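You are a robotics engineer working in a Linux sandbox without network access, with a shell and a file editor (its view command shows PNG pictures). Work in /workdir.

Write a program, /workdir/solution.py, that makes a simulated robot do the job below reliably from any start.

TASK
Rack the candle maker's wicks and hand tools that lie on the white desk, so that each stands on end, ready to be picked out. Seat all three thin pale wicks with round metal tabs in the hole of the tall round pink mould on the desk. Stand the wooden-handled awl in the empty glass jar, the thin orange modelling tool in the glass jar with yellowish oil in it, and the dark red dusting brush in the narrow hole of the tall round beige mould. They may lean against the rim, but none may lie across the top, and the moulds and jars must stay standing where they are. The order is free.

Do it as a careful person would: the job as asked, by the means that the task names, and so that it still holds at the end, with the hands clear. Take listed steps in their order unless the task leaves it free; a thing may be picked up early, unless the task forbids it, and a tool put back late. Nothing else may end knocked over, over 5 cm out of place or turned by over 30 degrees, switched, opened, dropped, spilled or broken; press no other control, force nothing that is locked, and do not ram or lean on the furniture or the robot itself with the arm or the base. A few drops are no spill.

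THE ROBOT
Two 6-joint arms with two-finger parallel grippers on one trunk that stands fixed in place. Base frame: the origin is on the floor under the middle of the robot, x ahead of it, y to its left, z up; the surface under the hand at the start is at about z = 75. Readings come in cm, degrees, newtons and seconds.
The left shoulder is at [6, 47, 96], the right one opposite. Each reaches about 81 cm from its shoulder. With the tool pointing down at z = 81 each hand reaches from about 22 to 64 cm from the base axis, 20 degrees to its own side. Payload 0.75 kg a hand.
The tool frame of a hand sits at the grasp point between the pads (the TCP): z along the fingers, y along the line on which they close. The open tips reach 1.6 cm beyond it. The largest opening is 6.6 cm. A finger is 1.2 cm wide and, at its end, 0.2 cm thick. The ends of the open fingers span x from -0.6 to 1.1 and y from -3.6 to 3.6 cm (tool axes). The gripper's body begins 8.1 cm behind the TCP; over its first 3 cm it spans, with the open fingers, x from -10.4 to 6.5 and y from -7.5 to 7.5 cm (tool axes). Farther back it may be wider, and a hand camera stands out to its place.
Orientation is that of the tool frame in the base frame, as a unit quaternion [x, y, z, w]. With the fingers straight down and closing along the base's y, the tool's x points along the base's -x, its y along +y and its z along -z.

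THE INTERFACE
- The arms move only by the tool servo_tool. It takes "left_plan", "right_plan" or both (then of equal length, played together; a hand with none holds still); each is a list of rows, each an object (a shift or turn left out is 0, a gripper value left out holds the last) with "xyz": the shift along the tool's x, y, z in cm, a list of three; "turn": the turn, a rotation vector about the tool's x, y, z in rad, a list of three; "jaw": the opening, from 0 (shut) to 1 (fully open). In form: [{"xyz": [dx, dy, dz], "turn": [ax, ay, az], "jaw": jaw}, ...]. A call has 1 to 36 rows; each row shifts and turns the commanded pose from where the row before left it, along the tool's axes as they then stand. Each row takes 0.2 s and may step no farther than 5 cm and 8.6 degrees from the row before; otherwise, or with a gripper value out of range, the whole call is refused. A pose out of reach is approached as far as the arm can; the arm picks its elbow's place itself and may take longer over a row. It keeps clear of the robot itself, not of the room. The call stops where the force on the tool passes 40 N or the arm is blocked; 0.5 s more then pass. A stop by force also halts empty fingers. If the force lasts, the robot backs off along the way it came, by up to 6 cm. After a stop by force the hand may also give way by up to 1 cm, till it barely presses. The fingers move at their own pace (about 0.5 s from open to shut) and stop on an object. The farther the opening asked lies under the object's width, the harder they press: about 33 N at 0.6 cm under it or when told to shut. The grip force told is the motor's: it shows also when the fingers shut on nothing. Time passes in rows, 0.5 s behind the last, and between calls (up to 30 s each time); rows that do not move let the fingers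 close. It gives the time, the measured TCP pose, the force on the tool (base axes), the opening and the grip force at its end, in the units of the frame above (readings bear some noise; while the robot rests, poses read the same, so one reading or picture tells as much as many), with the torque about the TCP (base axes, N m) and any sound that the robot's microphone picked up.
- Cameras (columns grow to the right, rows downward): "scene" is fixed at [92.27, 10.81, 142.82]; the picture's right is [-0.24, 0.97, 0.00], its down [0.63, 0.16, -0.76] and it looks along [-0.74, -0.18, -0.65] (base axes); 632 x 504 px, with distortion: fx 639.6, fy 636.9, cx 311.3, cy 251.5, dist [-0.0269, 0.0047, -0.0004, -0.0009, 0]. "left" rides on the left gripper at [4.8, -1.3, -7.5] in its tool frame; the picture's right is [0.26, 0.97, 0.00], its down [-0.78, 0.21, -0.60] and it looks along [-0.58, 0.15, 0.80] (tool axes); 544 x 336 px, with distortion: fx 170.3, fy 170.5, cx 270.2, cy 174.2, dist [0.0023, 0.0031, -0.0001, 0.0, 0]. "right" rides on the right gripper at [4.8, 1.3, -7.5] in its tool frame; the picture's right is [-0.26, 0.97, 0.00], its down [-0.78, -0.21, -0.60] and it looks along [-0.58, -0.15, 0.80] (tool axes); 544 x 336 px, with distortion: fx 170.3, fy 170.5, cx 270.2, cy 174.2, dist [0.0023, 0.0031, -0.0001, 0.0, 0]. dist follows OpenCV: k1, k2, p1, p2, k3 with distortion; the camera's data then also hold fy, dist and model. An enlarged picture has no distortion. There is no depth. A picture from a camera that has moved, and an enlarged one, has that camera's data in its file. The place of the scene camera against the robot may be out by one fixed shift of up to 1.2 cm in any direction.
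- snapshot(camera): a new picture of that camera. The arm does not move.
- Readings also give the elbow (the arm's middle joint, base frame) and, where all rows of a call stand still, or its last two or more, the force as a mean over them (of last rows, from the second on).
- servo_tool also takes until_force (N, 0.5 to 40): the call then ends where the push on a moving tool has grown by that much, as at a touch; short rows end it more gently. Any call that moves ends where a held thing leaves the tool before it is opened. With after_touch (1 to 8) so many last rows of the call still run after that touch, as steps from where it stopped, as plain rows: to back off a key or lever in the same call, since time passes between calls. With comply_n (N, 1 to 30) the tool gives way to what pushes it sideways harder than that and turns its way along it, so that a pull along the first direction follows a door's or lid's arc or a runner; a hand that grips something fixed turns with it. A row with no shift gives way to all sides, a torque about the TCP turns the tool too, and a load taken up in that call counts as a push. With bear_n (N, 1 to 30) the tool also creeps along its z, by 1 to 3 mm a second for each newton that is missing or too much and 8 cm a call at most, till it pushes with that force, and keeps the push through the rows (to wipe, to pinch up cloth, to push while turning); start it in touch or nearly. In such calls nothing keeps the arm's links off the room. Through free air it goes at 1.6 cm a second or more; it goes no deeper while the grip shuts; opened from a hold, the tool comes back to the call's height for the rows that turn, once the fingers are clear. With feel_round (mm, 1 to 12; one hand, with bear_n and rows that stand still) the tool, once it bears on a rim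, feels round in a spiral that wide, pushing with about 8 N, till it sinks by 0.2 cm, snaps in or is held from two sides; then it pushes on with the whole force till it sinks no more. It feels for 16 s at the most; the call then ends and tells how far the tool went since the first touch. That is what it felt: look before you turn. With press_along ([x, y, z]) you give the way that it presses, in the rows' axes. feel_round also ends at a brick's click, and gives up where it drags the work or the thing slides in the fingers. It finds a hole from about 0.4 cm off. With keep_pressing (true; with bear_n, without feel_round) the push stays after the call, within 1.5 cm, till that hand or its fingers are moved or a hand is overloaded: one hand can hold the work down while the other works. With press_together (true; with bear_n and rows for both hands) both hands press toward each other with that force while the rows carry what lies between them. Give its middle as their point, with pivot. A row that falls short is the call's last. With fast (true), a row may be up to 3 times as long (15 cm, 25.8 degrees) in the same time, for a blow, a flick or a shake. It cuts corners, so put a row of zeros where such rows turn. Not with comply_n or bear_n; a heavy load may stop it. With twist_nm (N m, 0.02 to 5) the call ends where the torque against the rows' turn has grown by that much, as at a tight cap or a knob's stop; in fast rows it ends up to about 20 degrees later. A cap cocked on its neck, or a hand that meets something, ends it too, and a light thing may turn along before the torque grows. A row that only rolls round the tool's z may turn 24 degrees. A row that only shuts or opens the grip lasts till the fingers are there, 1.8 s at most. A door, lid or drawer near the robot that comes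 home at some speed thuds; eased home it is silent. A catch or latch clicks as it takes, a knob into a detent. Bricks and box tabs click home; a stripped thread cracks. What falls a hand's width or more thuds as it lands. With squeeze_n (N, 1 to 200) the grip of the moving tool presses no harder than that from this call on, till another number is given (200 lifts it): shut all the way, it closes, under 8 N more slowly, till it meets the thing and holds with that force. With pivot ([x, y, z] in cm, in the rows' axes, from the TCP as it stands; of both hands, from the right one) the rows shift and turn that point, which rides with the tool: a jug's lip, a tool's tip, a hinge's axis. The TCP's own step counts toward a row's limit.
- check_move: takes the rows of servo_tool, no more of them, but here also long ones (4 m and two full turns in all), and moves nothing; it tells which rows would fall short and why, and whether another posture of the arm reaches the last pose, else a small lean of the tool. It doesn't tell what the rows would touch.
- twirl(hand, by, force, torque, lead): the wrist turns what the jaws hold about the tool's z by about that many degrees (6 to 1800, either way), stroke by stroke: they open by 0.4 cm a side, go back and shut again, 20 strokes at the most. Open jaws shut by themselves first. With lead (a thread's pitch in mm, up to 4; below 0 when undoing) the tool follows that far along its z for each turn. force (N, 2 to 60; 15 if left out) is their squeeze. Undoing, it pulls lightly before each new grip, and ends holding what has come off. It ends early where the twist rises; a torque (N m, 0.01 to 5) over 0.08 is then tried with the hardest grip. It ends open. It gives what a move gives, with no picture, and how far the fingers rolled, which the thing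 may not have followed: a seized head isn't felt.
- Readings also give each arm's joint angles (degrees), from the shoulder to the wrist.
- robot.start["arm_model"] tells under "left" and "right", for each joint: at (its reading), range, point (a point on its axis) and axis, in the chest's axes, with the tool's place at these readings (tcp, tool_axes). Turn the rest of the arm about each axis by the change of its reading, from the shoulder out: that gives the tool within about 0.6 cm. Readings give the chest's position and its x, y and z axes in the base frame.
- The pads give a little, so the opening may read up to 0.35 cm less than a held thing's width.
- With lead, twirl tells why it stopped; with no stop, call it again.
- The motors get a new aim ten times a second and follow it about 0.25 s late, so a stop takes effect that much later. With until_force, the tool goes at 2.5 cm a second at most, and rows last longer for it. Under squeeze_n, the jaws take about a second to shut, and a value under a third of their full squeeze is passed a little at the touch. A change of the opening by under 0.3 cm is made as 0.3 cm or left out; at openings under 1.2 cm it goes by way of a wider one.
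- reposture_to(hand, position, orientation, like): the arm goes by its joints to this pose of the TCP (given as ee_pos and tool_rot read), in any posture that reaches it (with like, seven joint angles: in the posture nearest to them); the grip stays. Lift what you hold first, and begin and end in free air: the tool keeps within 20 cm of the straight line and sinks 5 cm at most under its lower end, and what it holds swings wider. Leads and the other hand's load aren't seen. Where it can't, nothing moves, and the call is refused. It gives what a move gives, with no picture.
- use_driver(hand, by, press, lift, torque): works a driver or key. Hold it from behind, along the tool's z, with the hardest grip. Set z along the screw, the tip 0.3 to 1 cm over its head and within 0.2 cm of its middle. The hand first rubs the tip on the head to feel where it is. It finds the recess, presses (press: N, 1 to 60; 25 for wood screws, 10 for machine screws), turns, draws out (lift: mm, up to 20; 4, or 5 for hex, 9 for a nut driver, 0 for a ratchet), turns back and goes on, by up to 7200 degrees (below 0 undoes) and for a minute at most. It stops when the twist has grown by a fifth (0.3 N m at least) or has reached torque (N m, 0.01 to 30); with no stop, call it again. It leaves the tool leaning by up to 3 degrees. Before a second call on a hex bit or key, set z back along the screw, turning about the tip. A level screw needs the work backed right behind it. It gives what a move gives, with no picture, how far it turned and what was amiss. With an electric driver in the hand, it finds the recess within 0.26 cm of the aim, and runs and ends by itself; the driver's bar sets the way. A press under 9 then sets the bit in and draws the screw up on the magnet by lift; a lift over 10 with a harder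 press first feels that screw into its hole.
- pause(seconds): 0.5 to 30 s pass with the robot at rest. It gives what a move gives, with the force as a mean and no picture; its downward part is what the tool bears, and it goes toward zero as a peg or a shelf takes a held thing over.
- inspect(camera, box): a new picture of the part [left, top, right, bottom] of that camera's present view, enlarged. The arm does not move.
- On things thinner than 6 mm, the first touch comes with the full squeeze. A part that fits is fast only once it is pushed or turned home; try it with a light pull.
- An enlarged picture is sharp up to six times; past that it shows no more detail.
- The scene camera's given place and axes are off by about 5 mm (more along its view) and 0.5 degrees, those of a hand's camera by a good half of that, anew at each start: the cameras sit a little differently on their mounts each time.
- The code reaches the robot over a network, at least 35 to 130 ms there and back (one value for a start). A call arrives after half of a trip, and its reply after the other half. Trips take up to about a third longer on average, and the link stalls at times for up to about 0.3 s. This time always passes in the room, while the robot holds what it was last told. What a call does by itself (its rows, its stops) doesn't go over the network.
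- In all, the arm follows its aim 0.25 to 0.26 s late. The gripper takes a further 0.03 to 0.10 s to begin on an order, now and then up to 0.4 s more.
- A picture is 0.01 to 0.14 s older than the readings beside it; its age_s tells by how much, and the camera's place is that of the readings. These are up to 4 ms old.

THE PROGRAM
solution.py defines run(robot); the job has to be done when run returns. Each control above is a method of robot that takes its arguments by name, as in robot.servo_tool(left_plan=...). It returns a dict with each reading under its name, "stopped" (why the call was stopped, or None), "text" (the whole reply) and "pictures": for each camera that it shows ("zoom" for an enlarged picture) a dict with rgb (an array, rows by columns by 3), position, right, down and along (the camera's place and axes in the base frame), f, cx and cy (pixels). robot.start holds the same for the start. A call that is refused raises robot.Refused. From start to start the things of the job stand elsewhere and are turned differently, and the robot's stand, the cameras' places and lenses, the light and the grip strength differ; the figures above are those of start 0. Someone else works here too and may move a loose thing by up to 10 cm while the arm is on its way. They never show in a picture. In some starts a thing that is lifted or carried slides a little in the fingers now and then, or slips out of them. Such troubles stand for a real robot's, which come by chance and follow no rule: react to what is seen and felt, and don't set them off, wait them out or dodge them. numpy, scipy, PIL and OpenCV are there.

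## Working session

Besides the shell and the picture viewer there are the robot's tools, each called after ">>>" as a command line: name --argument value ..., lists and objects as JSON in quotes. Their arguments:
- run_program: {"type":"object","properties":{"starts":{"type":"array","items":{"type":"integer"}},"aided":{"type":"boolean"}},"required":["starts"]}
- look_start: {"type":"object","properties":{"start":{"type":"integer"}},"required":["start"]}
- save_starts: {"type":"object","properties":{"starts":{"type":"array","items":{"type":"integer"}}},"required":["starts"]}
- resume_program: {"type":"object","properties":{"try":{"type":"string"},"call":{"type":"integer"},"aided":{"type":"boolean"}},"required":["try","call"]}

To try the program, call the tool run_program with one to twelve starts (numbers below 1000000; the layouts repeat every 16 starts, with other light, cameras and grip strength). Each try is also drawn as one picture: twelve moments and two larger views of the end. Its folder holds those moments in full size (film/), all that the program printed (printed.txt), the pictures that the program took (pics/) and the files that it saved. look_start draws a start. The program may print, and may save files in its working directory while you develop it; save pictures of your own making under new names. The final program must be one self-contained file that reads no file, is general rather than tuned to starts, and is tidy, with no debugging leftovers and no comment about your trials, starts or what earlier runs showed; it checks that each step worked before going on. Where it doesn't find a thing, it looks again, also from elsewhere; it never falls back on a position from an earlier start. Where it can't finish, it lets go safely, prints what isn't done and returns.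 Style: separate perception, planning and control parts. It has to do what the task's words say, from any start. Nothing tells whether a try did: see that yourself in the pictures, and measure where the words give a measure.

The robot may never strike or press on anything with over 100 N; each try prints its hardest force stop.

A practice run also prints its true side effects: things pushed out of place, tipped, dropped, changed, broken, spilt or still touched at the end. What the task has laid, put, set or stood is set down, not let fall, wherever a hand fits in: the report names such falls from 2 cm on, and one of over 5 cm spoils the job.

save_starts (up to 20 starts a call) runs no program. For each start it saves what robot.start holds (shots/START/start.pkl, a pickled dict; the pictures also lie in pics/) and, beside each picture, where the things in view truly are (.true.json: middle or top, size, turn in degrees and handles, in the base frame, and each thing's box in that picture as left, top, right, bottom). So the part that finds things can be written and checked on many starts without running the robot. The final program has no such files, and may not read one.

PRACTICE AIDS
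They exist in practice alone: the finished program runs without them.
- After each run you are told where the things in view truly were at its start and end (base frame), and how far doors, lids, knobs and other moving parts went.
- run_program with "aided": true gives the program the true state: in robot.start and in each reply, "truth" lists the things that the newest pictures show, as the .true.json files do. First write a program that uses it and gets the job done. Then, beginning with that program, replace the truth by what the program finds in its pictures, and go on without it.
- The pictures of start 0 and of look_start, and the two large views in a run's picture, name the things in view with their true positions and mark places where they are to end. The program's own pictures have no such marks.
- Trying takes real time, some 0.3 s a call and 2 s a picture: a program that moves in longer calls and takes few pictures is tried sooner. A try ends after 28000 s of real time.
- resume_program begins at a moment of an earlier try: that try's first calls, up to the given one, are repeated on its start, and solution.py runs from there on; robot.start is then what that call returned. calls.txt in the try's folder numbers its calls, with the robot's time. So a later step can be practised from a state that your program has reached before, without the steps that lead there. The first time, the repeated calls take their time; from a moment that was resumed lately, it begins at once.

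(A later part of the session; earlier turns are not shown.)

View /workdir/tmp/a.png

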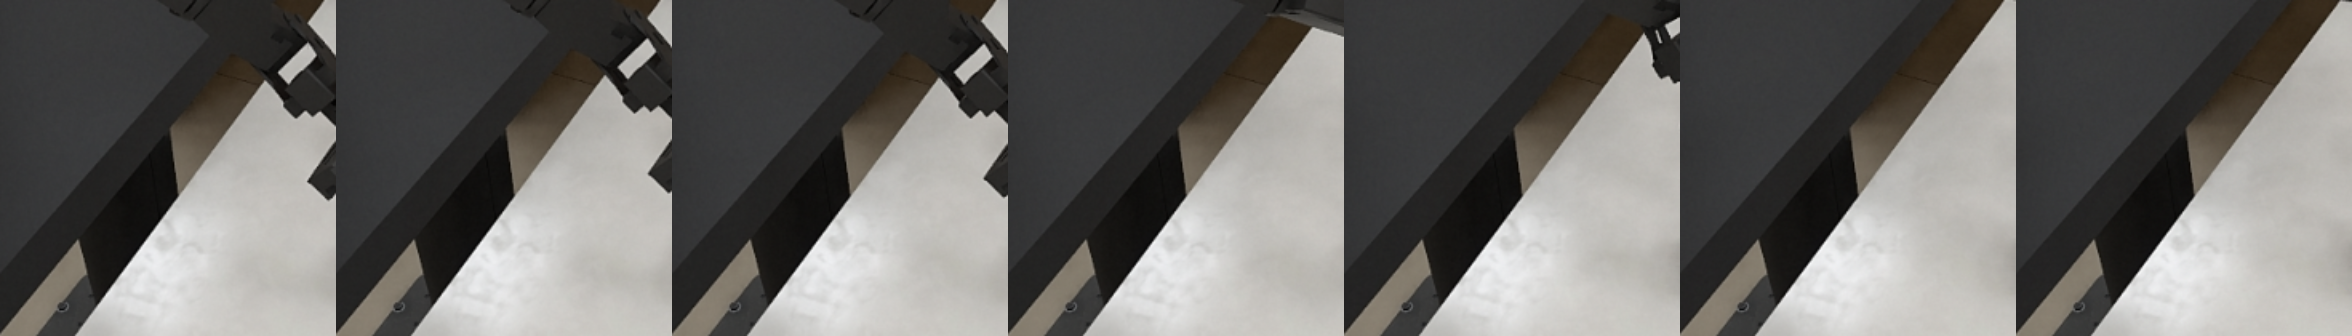

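```bash
cd /workdir; wc -l src/*; cat src/1_head.py src/3_planning.py
```

```text
  251 src/1_head.py
  578 src/2_perception.py
  370 src/3_planning.py
  182 src/4_control.py
  380 src/5_job.py
 1761 total
"""Racks a candle maker's wicks and hand tools: each is stood on end in its mould or jar.

Every loose thing is treated as a rod. One hand pinches it off the desk under the eye of its own
camera and turns it upright; the scene camera and the other hand's camera then measure where its
foot is against the mouth of its holder, and it is lowered to the holder's floor and let go.

Parts: things and geometry, perception, planning, control, and the job that ties them together.
Lengths are in cm and in the base frame, angles in radians unless they say otherwise.
"""
import contextlib
import copy
import itertools
from dataclasses import dataclass, field, replace
from typing import NamedTuple

import cv2
import numpy as np
from scipy.spatial.transform import Rotation

# ======================================================================================
# Things and geometry
# ======================================================================================

DEG = np.pi / 180
EX, EY, UP = np.eye(3)
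DESK_Z = 75.0
WORK_X, WORK_Y = (19.0, 66.0), (-56.0, 50.0)      # the part of the desk that the hands reach
HANDS = ("left", "right")


@dataclass(frozen=True)
class HolderKind:
    """A round mould or jar. Heights count from the desk."""
    name: str
    radius: float
    height: float
    hole: float             # radius
    floor: float            # to which a rod is lowered
    colour: tuple           # redness and yellowness against the white desk; of a jar, its content's
    glass: bool = False


@dataclass(frozen=True)
class RodKind:
    """A long thing. Distances count from its foot, the end that goes into the holder."""
    name: str
    count: int
    holder: HolderKind
    profile: tuple          # (distance, radius) from foot to head
    colour: tuple
    body: tuple             # the stretch that has that colour
    rest: tuple             # height of foot and head over the desk where it lies
    grips: tuple            # where it may be held, the best first
    opening: float          # of the jaws as they go round it
    release: float          # the same as they let go
    slant: float            # liked best between the fingers and the square to the rod, degrees
    lean: float             # with which it is set down, degrees
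    seat: float             # of its foot from the holder's middle, the way that it leans
    play: float             # the doubt about its foot's place that the hole leaves room for
    tab: float = 0.0        # radius of the disc at its foot
    reversible: bool = False

    @property
    def length(self):
        return self.profile[-1][0]

    @property
    def thickness(self):
        return 2 * self.radius(self.grips[0])

    def radius(self, distance):
        return np.interp(distance, *zip(*self.profile))


PINK_MOULD = HolderKind("pink mould", radius=3.4, height=6.0, hole=2.0, floor=2.1, colour=(0.88, -0.37))
BEIGE_MOULD = HolderKind("beige mould", radius=3.5, height=6.0, hole=1.5, floor=3.4, colour=(0.04, 0.1))
EMPTY_JAR = HolderKind("empty jar", radius=3.1, height=6.8, hole=2.85, floor=0.9, colour=(), glass=True)
OIL_JAR = replace(EMPTY_JAR, name="jar with oil", colour=(0.1, 0.36))
HOLDER_KINDS = (PINK_MOULD, BEIGE_MOULD, OIL_JAR, EMPTY_JAR)

WICK = RodKind(
    "wick", 3, PINK_MOULD, profile=((0, 0.1), (10, 0.1)),
    colour=(0.04, 0.13), body=(0.4, 10), rest=(0.58, 0.08), grips=(7.8, 7.0),
    opening=1.5, release=0.8, slant=5, lean=0, seat=0.65, play=0.27, tab=0.58)
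MODELLING_TOOL = RodKind(
    "modelling tool", 1, OIL_JAR,
    profile=((0, 0.05), (1.2, 0.35), (2.6, 0.17), (3.3, 0.17), (3.35, 0.28), (5, 0.45),
             (12.2, 0.45), (13.85, 0.28), (13.9, 0.17), (14.6, 0.17), (16, 0.35), (17.2, 0.05)),
    colour=(0.37, 0.88), body=(3.35, 13.85), rest=(0.45, 0.45), grips=(10.2, 9.4, 11.0),
    opening=2.4, release=2.4, slant=20, lean=27, seat=-1.6, play=0.7, reversible=True)
AWL = RodKind(
    "awl", 1, EMPTY_JAR,
    profile=((0, 0.03), (5.1, 0.12), (5.15, 0.35), (5.95, 0.37), (6, 0.45), (9, 0.72), (13, 0.8),
             (13.8, 0.45)),
    colour=(0.27, 0.49), body=(6, 13.8), rest=(0.65, 0.8), grips=(10.6, 11.6, 9.6),
    opening=3.2, release=3.2, slant=20, lean=27, seat=-1.6, play=0.8)
BRUSH = RodKind(
    "brush", 1, BEIGE_MOULD,
    profile=((0, 0.27), (8, 0.53), (11.5, 0.48), (13.6, 0.55), (14.8, 0.68), (16.2, 0.2)),
    colour=(0.56, -0.05), body=(0, 11.5), rest=(0.45, 0.68), grips=(8.6, 9.8, 7.4, 11),
    opening=2.6, release=2.6, slant=20, lean=15, seat=-0.2, play=0.35)
ROD_KINDS = (WICK, MODELLING_TOOL, AWL, BRUSH)


def unit(v):
    return v / np.maximum(np.linalg.norm(v, axis=-1, keepdims=True), 1e-9)


def level(v):
    """The horizontal part of a vector."""
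    return v * [1.0, 1.0, 0.0]


def heading(azimuth, elevation=0.0):
    azimuth, elevation = np.broadcast_arrays(azimuth, elevation)
    flat = np.cos(elevation)
    return np.stack([flat * np.cos(azimuth), flat * np.sin(azimuth), np.sin(elevation)], -1)


def turn(axis, angle):
    """Rotation matrices about unit axes."""
    return Rotation.from_rotvec(np.asarray(angle)[..., None] * axis).as_matrix()


def turn_between(a, b):
    """The least rotation that takes the unit vector a to b."""
    normal = np.cross(a, b)
    return turn(unit(normal), np.arctan2(np.linalg.norm(normal, axis=-1), np.sum(a * b, -1)))


def segment_distance(points, a, b):
    share = np.clip(np.sum((points - a) * (b - a), -1) / np.sum((b - a) ** 2, -1), 0, 1)
    return np.linalg.norm(points - a - share[..., None] * (b - a), axis=-1)


def combinations(*choices):
    """One array for each list of choices; together they run through all combinations."""
    return np.array(np.meshgrid(*choices, indexing="ij"), float).reshape(len(choices), -1)


class Pose(NamedTuple):
    """Place and axes of a hand's tool frame; it may also hold a whole batch of them."""
    pos: np.ndarray
    rot: np.ndarray

    def shifted(self, by):
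        return Pose(self.pos + by, self.rot)

    def pick(self, index):
        return Pose(self.pos[index], self.rot[index])


@dataclass(eq=False)
class Rod:
    """A long thing in space; it may also hold a whole batch of places for it."""
    kind: RodKind
    foot: np.ndarray
    axis: np.ndarray
    score: float = 0.0

    def at(self, distance):
        if np.ndim(distance):
            return self.foot[..., None, :] + distance[:, None] * self.axis[..., None, :]
        return self.foot + distance * self.axis

    @property
    def head(self):
        return self.at(self.kind.length)

    @property
    def middle(self):
        """Of its body."""
        return self.at(np.mean(self.kind.body))

    def shifted(self, by):
        return replace(self, foot=self.foot + by)

    def reversed(self):
        return replace(self, foot=self.head, axis=-self.axis)

    def in_tool(self, pose):
        return Rod(self.kind, (self.foot - pose.pos) @ pose.rot, self.axis @ pose.rot)

    def in_base(self, pose):
        return Rod(self.kind, pose.pos + pose.rot @ self.foot, pose.rot @ self.axis)


def lying_rod(kind, middle, direction):
    """The rod as it rests on the desk, with its head that way from the middle of its body."""
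    along = unit(level(direction))
    foot = level(middle) - np.mean(kind.body) * along + (DESK_Z + kind.rest[0]) * UP
    return Rod(kind, foot, unit(kind.length * along + (kind.rest[1] - kind.rest[0]) * UP))


@dataclass(eq=False)
class Holder:
    """A mould or jar in its place. Its score is 0 while it is only remembered, not seen."""
    kind: HolderKind
    mouth: np.ndarray
    score: float = 0.0
    axis: np.ndarray = field(default_factory=UP.copy)

    def at(self, height):
        return self.mouth + np.multiply.outer(np.subtract(height, self.kind.height), UP)

    def shifted(self, by):
        return replace(self, mouth=self.mouth + by)


@dataclass
class Desk:
    """What is known of the things. Racked rods are kept relative to their holder's mouth."""
    holders: dict = field(default_factory=dict)
    lying: list = field(default_factory=list)
    racked: list = field(default_factory=list)
    blanks: list = field(default_factory=list)      # places where a close look found no rod

    def standing(self):
        return [rod.shifted(self.holders[rod.kind.holder].mouth) for rod in self.racked
                if rod.kind.holder in self.holders]

    def mates(self, kind):
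        return [rod for rod in self.racked if rod.kind is kind]

    def missing(self, kind):
        return kind.count - len(self.mates(kind))

    def wanted(self):
        """The kinds of rods that aren't all racked yet."""
        return list(filter(self.missing, ROD_KINDS))

    def shift(self, by):
        for holder in self.holders.values():
            holder.mouth = holder.mouth + by
        for rod in self.lying:
            rod.foot = rod.foot + by


class Setback(Exception):
    """A step did not work out; the job takes a new look at the desk and tries again."""


class Refusal(Setback):
    """The robot turned a call down, and nothing has moved."""


class Surprise(Setback):
    """A thing is not where it was seen, which is no fault of the way the arm came to it."""



# ======================================================================================
# Planning
# ======================================================================================

FINGERS_DOWN = np.diag([-1.0, 1.0, -1.0])
FULL_OPENING = 6.6
FINGERTIP = np.array([0.25, 0.0, 1.6])            # middle of the fingers' ends, tool axes
STAND_FRONT, STAND_TOP = 17.6, 83.3               # the board that carries the arms
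TURRET, TURRET_RADIUS = (6.0, 47.0, 100.0), 11.0  # top of the left arm's base; the right one is opposite
CLUTTER_FRONT, CLUTTER_TOP = 60.0, 86.0           # the back of the desk, where other things stand
HOVER = 7.5                                       # over a grasp, for the first close look
LIFT = 11.0                                       # over a grasp, before the rod is turned
GATE, ENTRY = 2.8, 0.8                            # of a rod's foot over the mouth, for a rough and a fine aim
SAG = 1.5                                         # of a rising arm under its commanded way
BACK_OFF = 6.0                                    # from a rod that was let go


def finger_section(z):
    """From where to where a finger spans along the tool's x at that z, and how thick it is."""
    return [np.interp(z, (-6.5, -4.5, 1.6), sizes) for sizes in ((-1.9, -2.2, -0.2), (2.3, 2.8, 0.7), (2.4, 2.3, 0.2))]


class Kinematics:
    """Closed-form kinematics of one arm, with the measures from the robot's own arm model.

    The joints are waist, shoulder, elbow, forearm roll, wrist pitch and wrist roll, with their
    signs turned so that both arms share the formulas."""

    MOVING = [0, 1, 3, 4, 5, 6]
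    TOOL = np.array([[0.0, 0, 1], [0, 1, 0], [-1, 0, 0]])

    def __init__(self, start, hand):
        model = start["arm_model"][hand]
        point, axis = np.array(model["point"]), np.array(model["axis"])
        upper, fore, tool = point[3] - point[1], point[5] - point[3], model["tcp"] - point[5]
        self.hand = hand
        self.snags = []         # postures in which a step went wrong; plans shun them
        self.shoulder = point[1] + start["chest position"]
        self.upper, self.fore, self.tool = (np.linalg.norm(v) for v in (upper, fore, tool))
        self.crook = np.arccos(upper[2] / self.upper) * np.sign(upper @ fore - upper[2] * fore[2])
        self.crook -= model["at"][1] * DEG
        self.signs = np.sign([axis[0] @ UP, 1, 1, axis[4] @ fore, 1, axis[6] @ tool])
        self.low, self.high = np.array(model["range"])[self.MOVING].T * DEG
        pose, camera = read_pose(start, hand), start["pictures"][hand]
        self.camera = (camera["position"] - pose.pos) @ pose.rot
        self.gaze = unit(camera["along"] - 0.33 * np.asarray(camera["down"])) @ pose.rot     # past the fingers

    def from_reading(self, degrees):
        return np.array(degrees)[self.MOVING] * DEG * self.signs

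    def to_reading(self, joints):
        return np.insert(joints * self.signs / DEG, 2, 0.0).tolist()

    def elbow(self, joints):
        return self.shoulder + self.upper * heading(joints[..., 0], np.pi / 2 - self.crook - joints[..., 1])

    def forward(self, joints):
        waist, shoulder, elbow, roll, pitch, twist = joints.T
        fore = turn(UP, waist) @ turn(EY, shoulder + elbow - np.pi / 2)
        hand = fore @ turn(EX, roll) @ turn(EY, pitch) @ turn(EX, twist)
        return Pose(self.elbow(joints) + self.fore * fore[..., 0] + self.tool * hand[..., 0], hand @ self.TOOL)

    def inverse(self, pose, bend):
        """Joints for poses, with the wrist pitched to the side that bend (+1 or -1) gives."""
        x, y, z = (pose.pos - self.tool * pose.rot[..., 2] - self.shoulder).T
        waist, out = np.arctan2(y, x), np.hypot(x, y)
        span = np.hypot(out, z)
        cosine = (self.upper ** 2 + span ** 2 - self.fore ** 2) / (2 * self.upper * span)
        upper = np.arctan2(out, z) - np.arccos(np.clip(cosine, -1, 1))
        fore = np.arctan2(self.upper * np.cos(upper) - z, out - self.upper * np.sin(upper))
        wrist = np.swapaxes(turn(UP, waist) @ turn(EY, fore), -1, -2) @ pose.rot @ self.TOOL.T
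        return np.stack([waist, upper - self.crook, fore + np.pi / 2 - upper + self.crook,
                         np.arctan2(bend * wrist[..., 1, 0], -bend * wrist[..., 2, 0]),
                         bend * np.arccos(np.clip(wrist[..., 0, 0], -1, 1)),
                         np.arctan2(bend * wrist[..., 0, 1], bend * wrist[..., 0, 2])], -1)

    def slack(self, joints):
        """Degrees left to the nearest joint limit, to a stretched arm or to a straight wrist."""
        to_limit = np.minimum(joints - self.low, self.high - joints).min(-1)
        to_stretch = joints[..., 2] - self.crook - 20 * DEG
        to_straight = np.abs(joints[..., 4]) - 6 * DEG
        return np.minimum.reduce([to_limit, to_stretch, to_straight]) / DEG

    def hull(self, opening):
        """Points that outline the hand, in tool axes."""
        def box(*spans):
            grid = combinations(*(np.linspace(a, b, int(np.ceil((b - a) / 2.6)) + 1) for a, b in spans))
            return grid.T[np.any([(g == a) | (g == b) for g, (a, b) in zip(grid, spans)], 0)]

        parts = [box((-1.7, 3.0), (-7.5, 7.5), (-9.7, -7.6)),
                 box((-3.2, 2.0), (-2.5, 2.5), (-22.0, -9.7)),
                 box((-10.4, -5.3), (-2.5, 2.5), (-13.5, -9.3)),
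                 box(*((c - 1.2, c + 1.2) for c in self.camera + [0.4, 0, 0]))]
        for z in (1.6, 0.9, 0.2, -0.6, -1.6, -3.0, -4.5, -6.5):
            back, front, thick = finger_section(z)
            outer = opening / 2 + thick
            parts.append(combinations((back, (back + front) / 2, front), (-outer, 0, outer), (z,)).T)
        return np.vstack(parts)

    def body(self, pose, joints, opening):
        """Balls (middles, radii) round hand and forearm; they grow with what the readings may be off."""
        hull = self.hull(opening)
        hand = pose.pos[..., None, :] + hull @ np.swapaxes(pose.rot, -1, -2)
        wrist = (pose.pos - self.tool * pose.rot[..., 2])[..., None, :]
        share = np.linspace(0.1, 1, 8)[:, None]
        forearm = wrist + share * (self.elbow(joints)[..., None, :] - wrist)
        doubt = np.minimum(0.3 + 0.06 * np.linalg.norm(hull, axis=1), 1.2)
        return np.concatenate([hand, forearm], -2), np.r_[doubt, np.full(len(share), 4.0)]


def corner(a, b):
    """The distance from a square edge, given those from its two faces."""
    return np.hypot(np.maximum(a, 0), np.maximum(b, 0)) + np.minimum(np.maximum(a, b), 0)


def clearance(balls, desk, skip=None, touching=False, clutter_front=CLUTTER_FRONT):
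    """Least distance of the balls from the robot's stand, the desk and all on it but the rod skip.

    With touching, the fingers (the smallest balls) may come down to the desk."""
    points, radii = balls
    x, y, z = np.moveaxis(points, -1, 0)
    gaps = [np.where(touching & (radii < 0.6), np.inf, z - DESK_Z),
            corner(x - STAND_FRONT, z - STAND_TOP), corner(clutter_front - x, z - CLUTTER_TOP) + 0.5,
            corner(np.hypot(x - TURRET[0], np.abs(y) - TURRET[1]) - TURRET_RADIUS, z - TURRET[2])]
    for holder in desk.holders.values():
        aside = np.linalg.norm(points[..., :2] - holder.mouth[:2], axis=-1)
        gaps.append(corner(aside - holder.kind.radius, z - holder.mouth[2]))
    for rod in desk.lying + desk.standing():
        if rod is not skip:
            gaps.append(segment_distance(points, rod.foot, rod.head) - rod.kind.thickness / 2)
    return (np.minimum.reduce(gaps) - radii).min(-1)


def shortfall(value, wanted, scale):
    """A cost that is 0 from the wanted value up and 1 at scale under it."""
    return (np.maximum(wanted - value, 0) / scale) ** 2


def stations_cost(kin, stations, bend, openings, desk, **allowances):
    """Cost of going straight through batches of poses, infinite where the arm can't, and the joints
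    at the first of them."""
    joints = np.array([kin.inverse(pose, bend) for pose in stations])
    slack = kin.slack(joints).min(0)
    swing = np.abs(np.diff(joints, axis=0)).max((0, 2), initial=0.0)
    able = (slack > 4) & (swing < 70 * DEG)
    room = np.full(len(slack), -np.inf)
    if able.any():
        room[able] = np.min([clearance(kin.body(pose.pick(able), q[able], opening), desk, **allowances)
                             for pose, q, opening in zip(stations, joints, openings)], 0)
    cost = shortfall(slack, 18, 10) + shortfall(room, 0.8, 0.5) + shortfall(room, 2.5, 3) + 0.5 * swing ** 2
    for snag in kin.snags:
        cost += 3 * np.exp(-np.sum((joints[0] - snag) ** 2, -1) / 0.5)
    return np.where(room > -0.3, cost, np.inf), joints[0]


def sight_gap(balls, eye, target):
    """How far the balls stay from the line of sight."""
    return (segment_distance(balls[0], target, eye) - balls[1]).min(-1)


def hidden_share(balls, eye, mouth):
    """How much of a holder's mouth and of the space over it the balls hide from the eye."""
    spots = mouth + np.r_[2.8 * heading(np.arange(0, 360, 72) * DEG), np.outer((0, 1.5, 3.5), UP)]
    return np.mean([ramp(sight_gap(balls, eye, spot), 1.6, 0.3) for spot in spots], 0)


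class Grasp(NamedTuple):
    cost: float
    hand: str
    rod: Rod
    style: np.ndarray       # grip distance, side of the hand toward the foot, slant, roll
    pose: Pose
    joints: np.ndarray      # hovering over it


class Seating(NamedTuple):
    cost: float
    axis: np.ndarray        # of the rod
    joints: np.ndarray      # at the gate
    gate: np.ndarray        # three places of the rod's foot, from the holder's mouth
    entry: np.ndarray
    seat: np.ndarray
    away: np.ndarray        # the hand's way out


def grasp_pose(rod, style):
    """The pose with the open fingers round the lying rod and down on the desk."""
    grip, side, slant, roll = style
    along = unit(level(rod.axis))
    square = np.c_[-along, np.cross(UP, along), -UP] @ turn(UP, (1 - side) * np.pi / 2)
    rot = turn(along, roll * DEG) @ turn(np.cross(UP, along), slant * DEG) @ square
    tip_height = 0.45 * np.abs(rot[..., 2, 0]) + (rod.kind.opening / 2 + 0.2) * np.abs(rot[..., 2, 1])
    point = rod.at(grip)
    beyond = (DESK_Z + tip_height - point[..., 2]) / rot[..., 2, 2]
    return Pose(point + beyond[..., None] * rot[..., 2] - rot @ FINGERTIP, rot)


def hover_offset(rod, style):
    """From a grasp to over the middle of the rod, where the hand's camera takes in both its ends."""
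    return HOVER * UP + level(rod.middle - rod.at(style[0]))


def grasp_options(kin, rod, original, desk):
    """The ways for one hand to take the rod, the cheapest first."""
    kind = rod.kind
    slants = (-10, 0, 5, 10, 20) if kind.tab else (-10, 0, 10, 18, 25, 32)
    styles = combinations(kind.grips, (1, -1), slants, (0, -5, 5, -10, 10, -16, 16))
    poses = grasp_pose(rod, styles)
    stations = [poses.shifted(by) for by in (*np.linspace(hover_offset(rod, styles), 2.5 * UP, 3), 0, LIFT * UP)]
    openings = [FULL_OPENING] + [kind.opening] * 4
    cost, joints = stations_cost(kin, stations, 1, openings, desk, skip=original, touching=True)
    grip, _, slant, roll = styles
    meeting = (kind.opening / 2 + 0.2) * np.sin((np.abs(roll) + 4) * DEG)       # height at which the tips shut
    cost += 0.25 * np.abs(grip - kind.grips[0]) + ((slant - kind.slant) / 20) ** 2 + (roll / 15) ** 2
    cost += 4 * (meeting / (rod.at(grip)[:, 2] - DESK_Z)) ** 4
    return [Grasp(cost[i], kin.hand, rod, styles[:, i], poses.pick(i), joints[i])
            for i in np.argsort(cost) if np.isfinite(cost[i])]


def finger_gap(poses, opening, rod):
    """How far level fingers that come down to a batch of poses stay from the top of a standing rod."""
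    top = rod.at(np.linspace(0.65, 1, 5) * rod.kind.length)
    _, y, z = np.moveaxis((top - poses.pos[:, None]) @ poses.rot, -1, 0)
    return corner(np.abs(y) - opening / 2 - finger_section(z)[2], z - FINGERTIP[2]).min(1)


def plan_seating(kin, held, desk, eye, step=15):
    """The best way to stand the held rod (in tool axes) in its holder, in sight of the eye."""
    kind, holder = held.kind, desk.holders[held.kind.holder]
    spin, way, bend = combinations(np.arange(0, 360, step) * DEG, np.arange(0, 360, 2 * step) * DEG, (1, -1))
    axis = heading(way, (90 - kind.lean) * DEG)
    rot = turn_between(UP, axis) @ turn(UP, spin) @ turn_between(held.axis, UP)
    seat = kind.seat * heading(way) + (holder.kind.floor - holder.kind.height) * UP
    mates = desk.mates(kind)
    back = unit(-level(rot[..., 2]))
    entry = max(kind.seat, 0) * heading(way) + ENTRY * UP
    gate = level(entry) + GATE * UP + (2.0 if mates else 0.0) * unit(heading(way) + 0.5 * back)
    away = unit(back + 0.35 * UP)
    seated = Pose(holder.mouth + seat - rot @ held.foot, rot)
    above = seated.shifted(entry - seat)
    stations = [seated.shifted(gate - seat), above, seated, seated.shifted(BACK_OFF * away)]
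    cost, joints = stations_cost(kin, stations, bend, [kind.release] * 4, desk,
                                 clutter_front=max(CLUTTER_FRONT, holder.mouth[0] + holder.kind.radius + 1))
    able = np.isfinite(cost)
    if not able.any():
        return None
    cost[able] += 5 * hidden_share(kin.body(above.pick(able), joints[able], 0.0), eye, holder.mouth)
    to_helper = unit(level(kin.shoulder * [1, -1, 1] - holder.mouth))       # whose camera has to see past the hand
    cost += 2 * ramp(back @ to_helper, 0.7, 0.9)
    if kind.count > 1:      # they go round the hole, so that the last place is left on the hand's side
        sides = [unit(level(mate.foot)) for mate in mates] + [back] * (len(mates) < kind.count - 1)
        cost += sum(2 * (np.sum(heading(way) * side, -1) - np.cos(2 * np.pi / kind.count)) ** 2 for side in sides)
    else:
        cost += 0.3 * (1 - heading(way) @ EX) + shortfall(np.arccos(axis @ unit(eye - holder.mouth)) / DEG, 42, 15)
    track = np.r_[np.linspace(gate, entry, 5), np.linspace(entry, seat, 5)]
    for mate in mates:
        cost += shortfall(segment_distance(track, mate.foot, mate.head), kind.tab + 0.5, 0.25).mean(0)
        cost += 6 * ramp(finger_gap(seated, kind.release, mate.shifted(holder.mouth)), 0.6, -0.3) ** 2
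    best = np.argmin(cost)
    return Seating(cost[best], axis[best], joints[best], gate[best], entry[best], seat[best], away[best])


def plan_grasp(kins, rod, desk, eye):
    """The grasp that serves best both to take the rod and to stand it in its holder."""
    best = None
    for kin, way in itertools.product(kins, [rod, rod.reversed()] if rod.kind.reversible else [rod]):
        tried = set()
        for grasp in grasp_options(kin, way, rod, desk):
            hold = tuple(grasp.style[1:3])
            if hold in tried or (best and grasp.cost >= best.cost):
                continue
            tried.add(hold)
            seating = plan_seating(kin, way.in_tool(grasp.pose), desk, eye, step=30)
            if seating:
                cost = grasp.cost + seating.cost + 0.1 * np.abs(seating.joints - grasp.joints).sum()
                if not best or cost < best.cost:
                    best = grasp._replace(cost=cost)
    return best


def plan_viewpoint(kin, target, desk, other, eyes, axis=UP, steepness=36):
    """Joints from which the hand's camera sees the target and the space over it past the other
    arm's balls, from another side of the axis than the eyes that already look, and out of their way."""
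    toward = np.arctan2(*(kin.shoulder - target)[1::-1])
    azimuth, elevation, distance, roll, bend = combinations(
        toward + np.arange(-90, 91, 15) * DEG, (steepness + np.array([-9, 0, 9, 20])) * DEG, (27, 33, 40),
        np.array([0, 180]) * DEG, (1, -1))
    outward = heading(azimuth, elevation)
    rot = (turn(outward, roll) @ turn(UP, azimuth + np.pi) @ turn(EY, elevation) @ kin.TOOL
           @ turn_between(kin.gaze, UP))
    camera = target + 2.5 * UP + distance[:, None] * outward
    poses = Pose(camera - rot @ kin.camera, rot)
    cost, joints = stations_cost(kin, [poses], bend, [FULL_OPENING], desk)
    cost += 0.03 * distance + ((elevation - steepness * DEG) / (25 * DEG)) ** 2 + 0.1 * np.abs(joints[:, 3:]).sum(1)
    for eye in eyes:
        cost += 6 * (outward @ unit(eye - target)) ** 4
        cost += 2 * (unit(np.cross(axis, outward)) @ unit(np.cross(axis, eye - target))) ** 4
    for i in np.flatnonzero(np.isfinite(cost)):
        balls = kin.body(poses.pick(i), joints[i], FULL_OPENING)
        apart = balls_apart(balls, other)
        cost[i] += shortfall(apart, 8, 2) + shortfall(clearance(balls, desk), 4, 2) if apart > 3 else np.inf
        cost[i] += 8 * hidden_share((other[0], other[1] + 0.8), camera[i], target)
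        cost[i] += sum(8 * hidden_share(balls, eye, target) for eye in eyes[:1])
        for rod in desk.standing():
            if np.linalg.norm(level(rod.foot - target)) > 4:
                stem = rod.at(np.linspace(0, rod.kind.length, 12))
                cost[i] += shortfall(sight_gap((stem, 0.5), camera[i], target), 3, 2.5)
    return joints[np.argmin(cost)] if np.isfinite(cost).any() else None


def plan_rest(kin, eye):
    """Joints with which the arm hides the least of the desk from the eye and is out of the other's way."""
    side = np.sign(kin.shoulder[1])
    pos = combinations((8, 16, 24, 32, 40), side * np.array([24, 32, 42, 52, 60]), (102, 110)).T
    poses = Pose(pos, np.tile(FINGERS_DOWN, (len(pos), 1, 1)))
    cost, joints = stations_cost(kin, [poses], 1, [FULL_OPENING], Desk())
    cost += shortfall(np.linalg.norm(level(pos - kin.shoulder), axis=1), 22, 1)
    cost += 0.02 * np.linalg.norm(pos - [24, side * 32, 102], axis=1)
    spots = combinations(np.arange(22, 60, 4), np.arange(-46, 42, 4), (DESK_Z + 2,)).T[:, None]
    for i in np.flatnonzero(cost < 10):
        cost[i] += 0.2 * np.sum(sight_gap(kin.body(poses.pick(i), joints[i], FULL_OPENING), eye, spots) < 1.5)
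    return joints[np.argmin(cost)]


def balls_apart(a, b):
    gaps = np.linalg.norm(a[0][..., ::2, None, :] - b[0][::2], axis=-1)
    return (gaps - a[1][::2, None] - b[1][::2]).min()


def ways_between(kin, start, goal):
    """Ways between two postures as joints, the plainest first. The wrist turns evenly while the tool
    goes straight over the desk or in an arch; on the last way, all joints turn evenly."""
    ends = kin.forward(np.array([start, goal])).pos
    for rise, pull in ((0, 0), (4, 0), (8, 0), (13, 0), (8, 8), (19, 0), (13, 14)):
        steps = max(np.abs(goal - start).max() / (5 * DEG), (np.linalg.norm(ends[1] - ends[0]) + 3 * rise) / 2.5)
        share = np.linspace(0, 1, int(steps) + 3)[:, None]
        bulge = rise * UP + pull * unit(level(kin.shoulder - ends.mean(0)))
        done = share * share * (3 - 2 * share) if rise else share
        track = ends[0] + done * (ends[1] - ends[0]) + np.sin(np.pi * share) * bulge
        joints = start + done * (goal - start)
        for _ in range(8):
            pos = kin.forward(joints).pos
            slope = np.stack([(kin.forward(joints + 1e-4 * e).pos - pos) / 1e-4 for e in np.eye(6)[:3]], -1)
            across = np.swapaxes(slope, 1, 2)
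            change = np.linalg.solve(across @ slope + 20 * np.eye(3), across @ (track - pos)[..., None])
            joints[:, :3] += np.clip(change[..., 0], -0.2, 0.2)
            joints[:, 2] = np.clip(joints[:, 2], kin.crook + 20 * DEG, kin.high[2] - 5 * DEG)
        yield joints
    yield np.linspace(start, goal, 40)


def plan_transit(kin, start, goal, opening, desk, other, held=None):
    """Joints along a way between two postures that is free of things and of the other arm's balls, or None."""
    best, best_spare = None, -3.0       # with less than that, something would be touched
    for joints in ways_between(kin, start, goal):
        poses = kin.forward(joints)
        points, radii = kin.body(poses, joints, opening)
        if held:
            stem = held.at(np.linspace(0, held.kind.length, 8))
            points = np.concatenate([points, poses.pos[:, None] + stem @ np.swapaxes(poses.rot, 1, 2)], 1)
            radii = np.r_[radii, np.full(len(stem), 1.0)]
        room = clearance((points - SAG * UP, radii), desk)
        widening = np.linspace(0, 15, len(room))        # at its ends, a way has no more room than they have
        wanted = np.minimum(2.5, np.minimum(room[0] + widening, room[-1] + widening[::-1]) - 0.3)
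        spare = min((room - wanted).min(), balls_apart((points[::2], radii), other) - 4.5)
        if spare >= 0:
            return joints
        if spare > best_spare:
            best, best_spare = joints, spare
    return best
```

```bash
cd /workdir; cat src/4_control.py
```

```text
# ======================================================================================
# Control
# ======================================================================================

MAX_ROWS = 36
STRAIGHT_WRIST = 10 * DEG       # the pitch within which the wrist's two rolls are hard to tell apart
HOP = 6                         # the most steps of a way that are gone by the joints at once


def read_pose(reply, hand):
    return Pose(np.array(reply[f"{hand}_ee_pos"], float), Rotation.from_quat(reply[f"{hand}_tool_rot"]).as_matrix())


def turn_vector(a, b):
    """The rotation vector from the axes a to b, in the axes a."""
    return Rotation.from_matrix(np.swapaxes(a, -1, -2) @ b).as_rotvec()


class Arm:
    """Moves one arm. Rows build on the commanded pose, which the soft joints trail, so that pose
    is kept beside the measured one."""

    def __init__(self, robot, hand):
        self.robot, self.hand = robot, hand
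        self.kin = Kinematics(robot.start, hand)
        self.reply = robot.start
        self.command = self.pose

    @property
    def pose(self):
        return read_pose(self.reply, self.hand)

    @property
    def joints(self):
        return self.kin.from_reading(self.reply[f"{self.hand}_joint angles"])

    @property
    def gap(self):
        return self.reply[f"{self.hand}_finger_gap"]

    @property
    def holding(self):
        """Whether something keeps the shut jaws apart."""
        return self.gap > 0.03

    @property
    def push(self):
        return self.reply[f"{self.hand}_ft_force"][2]

    @property
    def eye(self):
        return self.pose.pos + self.pose.rot @ self.kin.camera

    def body(self):
        return self.kin.body(self.pose, self.joints, self.gap)

    def _ask(self, control, **arguments):
        try:
            return control(**arguments)
        except self.robot.Refused as refusal:
            raise Refusal(str(refusal)) from refusal

    def _call(self, control, **arguments):
        self.reply = self._ask(control, **arguments)
        if self.reply["stopped"]:
            self.command = self.pose
            raise Setback(self.reply["stopped"])

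    def _plan(self, poses):
        rows = [{"xyz": ((b.pos - a.pos) @ a.rot).tolist(), "turn": turn_vector(a.rot, b.rot).tolist()}
                for a, b in zip([self.command] + poses, poses)]
        return {f"{self.hand}_plan": rows}

    def follow(self, poses):
        """Commands the poses one after the other, a row each."""
        for first in range(0, len(poses), MAX_ROWS):
            part = poses[first:first + MAX_ROWS]
            self._call(self.robot.servo_tool, **self._plan(part))
            self.command, pose = part[-1], self.pose
            if (any("out of reach" in key for key in self.reply) or np.linalg.norm(pose.pos - self.command.pos) > 5.5
                    or np.linalg.norm(turn_vector(pose.rot, self.command.rot)) > 12 * DEG):
                self.command = pose
                with contextlib.suppress(Setback):      # gives the motors an aim that is known exactly
                    self.reposture(self.joints)
                raise Setback(f"the {self.hand} arm fell short of its aim")

    def shift(self, by, rot=None, step=2.0):
        """Moves the commanded pose along a straight line, and turns it to rot."""
        start = self.command
        twist = turn_vector(start.rot, start.rot if rot is None else rot)
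        rows = int(max(np.linalg.norm(by) / step, np.linalg.norm(twist) / (6 * DEG))) + 1
        self.follow([Pose(start.pos + share * by, start.rot @ turn(twist, share))
                     for share in np.arange(1, rows + 1) / rows])

    def move(self, pose, step=2.0):
        self.shift(pose.pos - self.command.pos, pose.rot, step)

    def settle(self, target, point=np.zeros(3), within=0.12, tries=3):
        """Brings a point of the tool to the target by its readings, making up for friction and sag."""
        for _ in range(tries):
            error = target - self.pose.pos - self.pose.rot @ point
            if np.linalg.norm(error * [1, 1, 0.5]) < within:
                return
            self.shift(error, step=1.0)

    def _glide(self, joints):
        """Follows a way given in joint angles, in rows of a gentle pace."""
        poses = self.kin.forward(joints)
        effort = np.max([np.linalg.norm(np.diff(poses.pos, axis=0), axis=1) / 3.5,
                         np.linalg.norm(turn_vector(poses.rot[:-1], poses.rot[1:]), axis=1) / (7.5 * DEG),
                         np.abs(np.diff(joints, axis=0)).max(1) / (9 * DEG)], 0)
        spent = np.r_[0, np.cumsum(effort + 1e-6)]
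        marks = np.linspace(0, spent[-1], int(spent[-1]) + 2)[1:]
        poses = self.kin.forward(np.array([np.interp(marks, spent, column) for column in joints.T]).T)
        poses = [poses.pick(i) for i in range(len(marks))]
        outline = poses[::-(len(poses) // MAX_ROWS + 1)][::-1]
        if f"{self.hand} hand would fall short" in self._ask(self.robot.check_move, **self._plan(outline)):
            raise Setback(f"the {self.hand} arm can't go that way")
        self.follow(poses)
        if np.abs(self.joints - joints[-1]).max() > 45 * DEG:
            self.reposture(joints[-1])

    def travel(self, joints):
        """Follows a way given in joint angles. Rows don't tell the arm how to pass through a straight
        wrist, so that stretch is gone by the joints, in short hops, as far as the robot will."""
        pitch = joints[:, 4] * np.sign(joints[-1, 4])
        reached = max(np.sum(pitch < -STRAIGHT_WRIST) - 1, 0)
        through = np.argmax(pitch >= min(STRAIGHT_WRIST, pitch[-1]))
        if reached:
            self._glide(joints[:reached + 1])
        with contextlib.suppress(Refusal):
            for index in reversed(range(through, reached, -HOP)):
                self.reposture(joints[index])
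                reached = index
        if reached < len(joints) - 1:
            self._glide(joints[reached:])

    def reposture(self, joints):
        pose = self.kin.forward(joints)
        self._call(self.robot.reposture_to, hand=self.hand, position=pose.pos.tolist(),
                   orientation=Rotation.from_matrix(pose.rot).as_quat().tolist(), like=self.kin.to_reading(joints))
        self.command = pose

    def commanded_joints(self):
        return min((self.kin.inverse(self.command, bend) for bend in (1, -1)),
                   key=lambda joints: np.abs(joints - self.joints).sum())

    def set_jaws(self, opening, wait=0):
        self._call(self.robot.servo_tool, **{f"{self.hand}_plan": [{"jaw": opening / FULL_OPENING}] + [{}] * wait})

    def _ease(self):
        """Takes the push off what the hand rests on, without lifting the hand from it."""
        height = self.pose.pos[2]
        for _ in range(4):
            if self.push > 5 and self.pose.pos[2] < height + 0.035:
                self.shift(0.07 * UP)

    def feel_down(self, target, beyond, point=np.zeros(3), step=0.25):
        """Lowers a point of the tool in steps over the target, at most so far beyond it. Tells
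        whether it met something on the way; the hand then rests on that without pressing."""
        def place():
            return self.pose.pos + self.pose.rot @ point

        def lead():
            return self.command.pos - self.pose.pos

        stalls, free_lead = 0, lead()
        while place()[2] > target[2] - beyond + step / 2:
            before, push = place(), self.push
            self.shift(0.5 * level(target - before) - step * UP)
            headway = (before[2] - place()[2]) / step
            stalls = stalls + 1 if headway < 0.25 else 0
            pressing = self.push > (10 if stalls > 1 else max(push + 6, 12) if headway < 0.7 else 22)
            if pressing or lead()[2] < min(free_lead[2], 0) - 1.6:
                self.shift(free_lead - lead() + 0.15 * UP)
                self._ease()
                return True
            if headway > 0.8:
                free_lead = lead()
        return False
```

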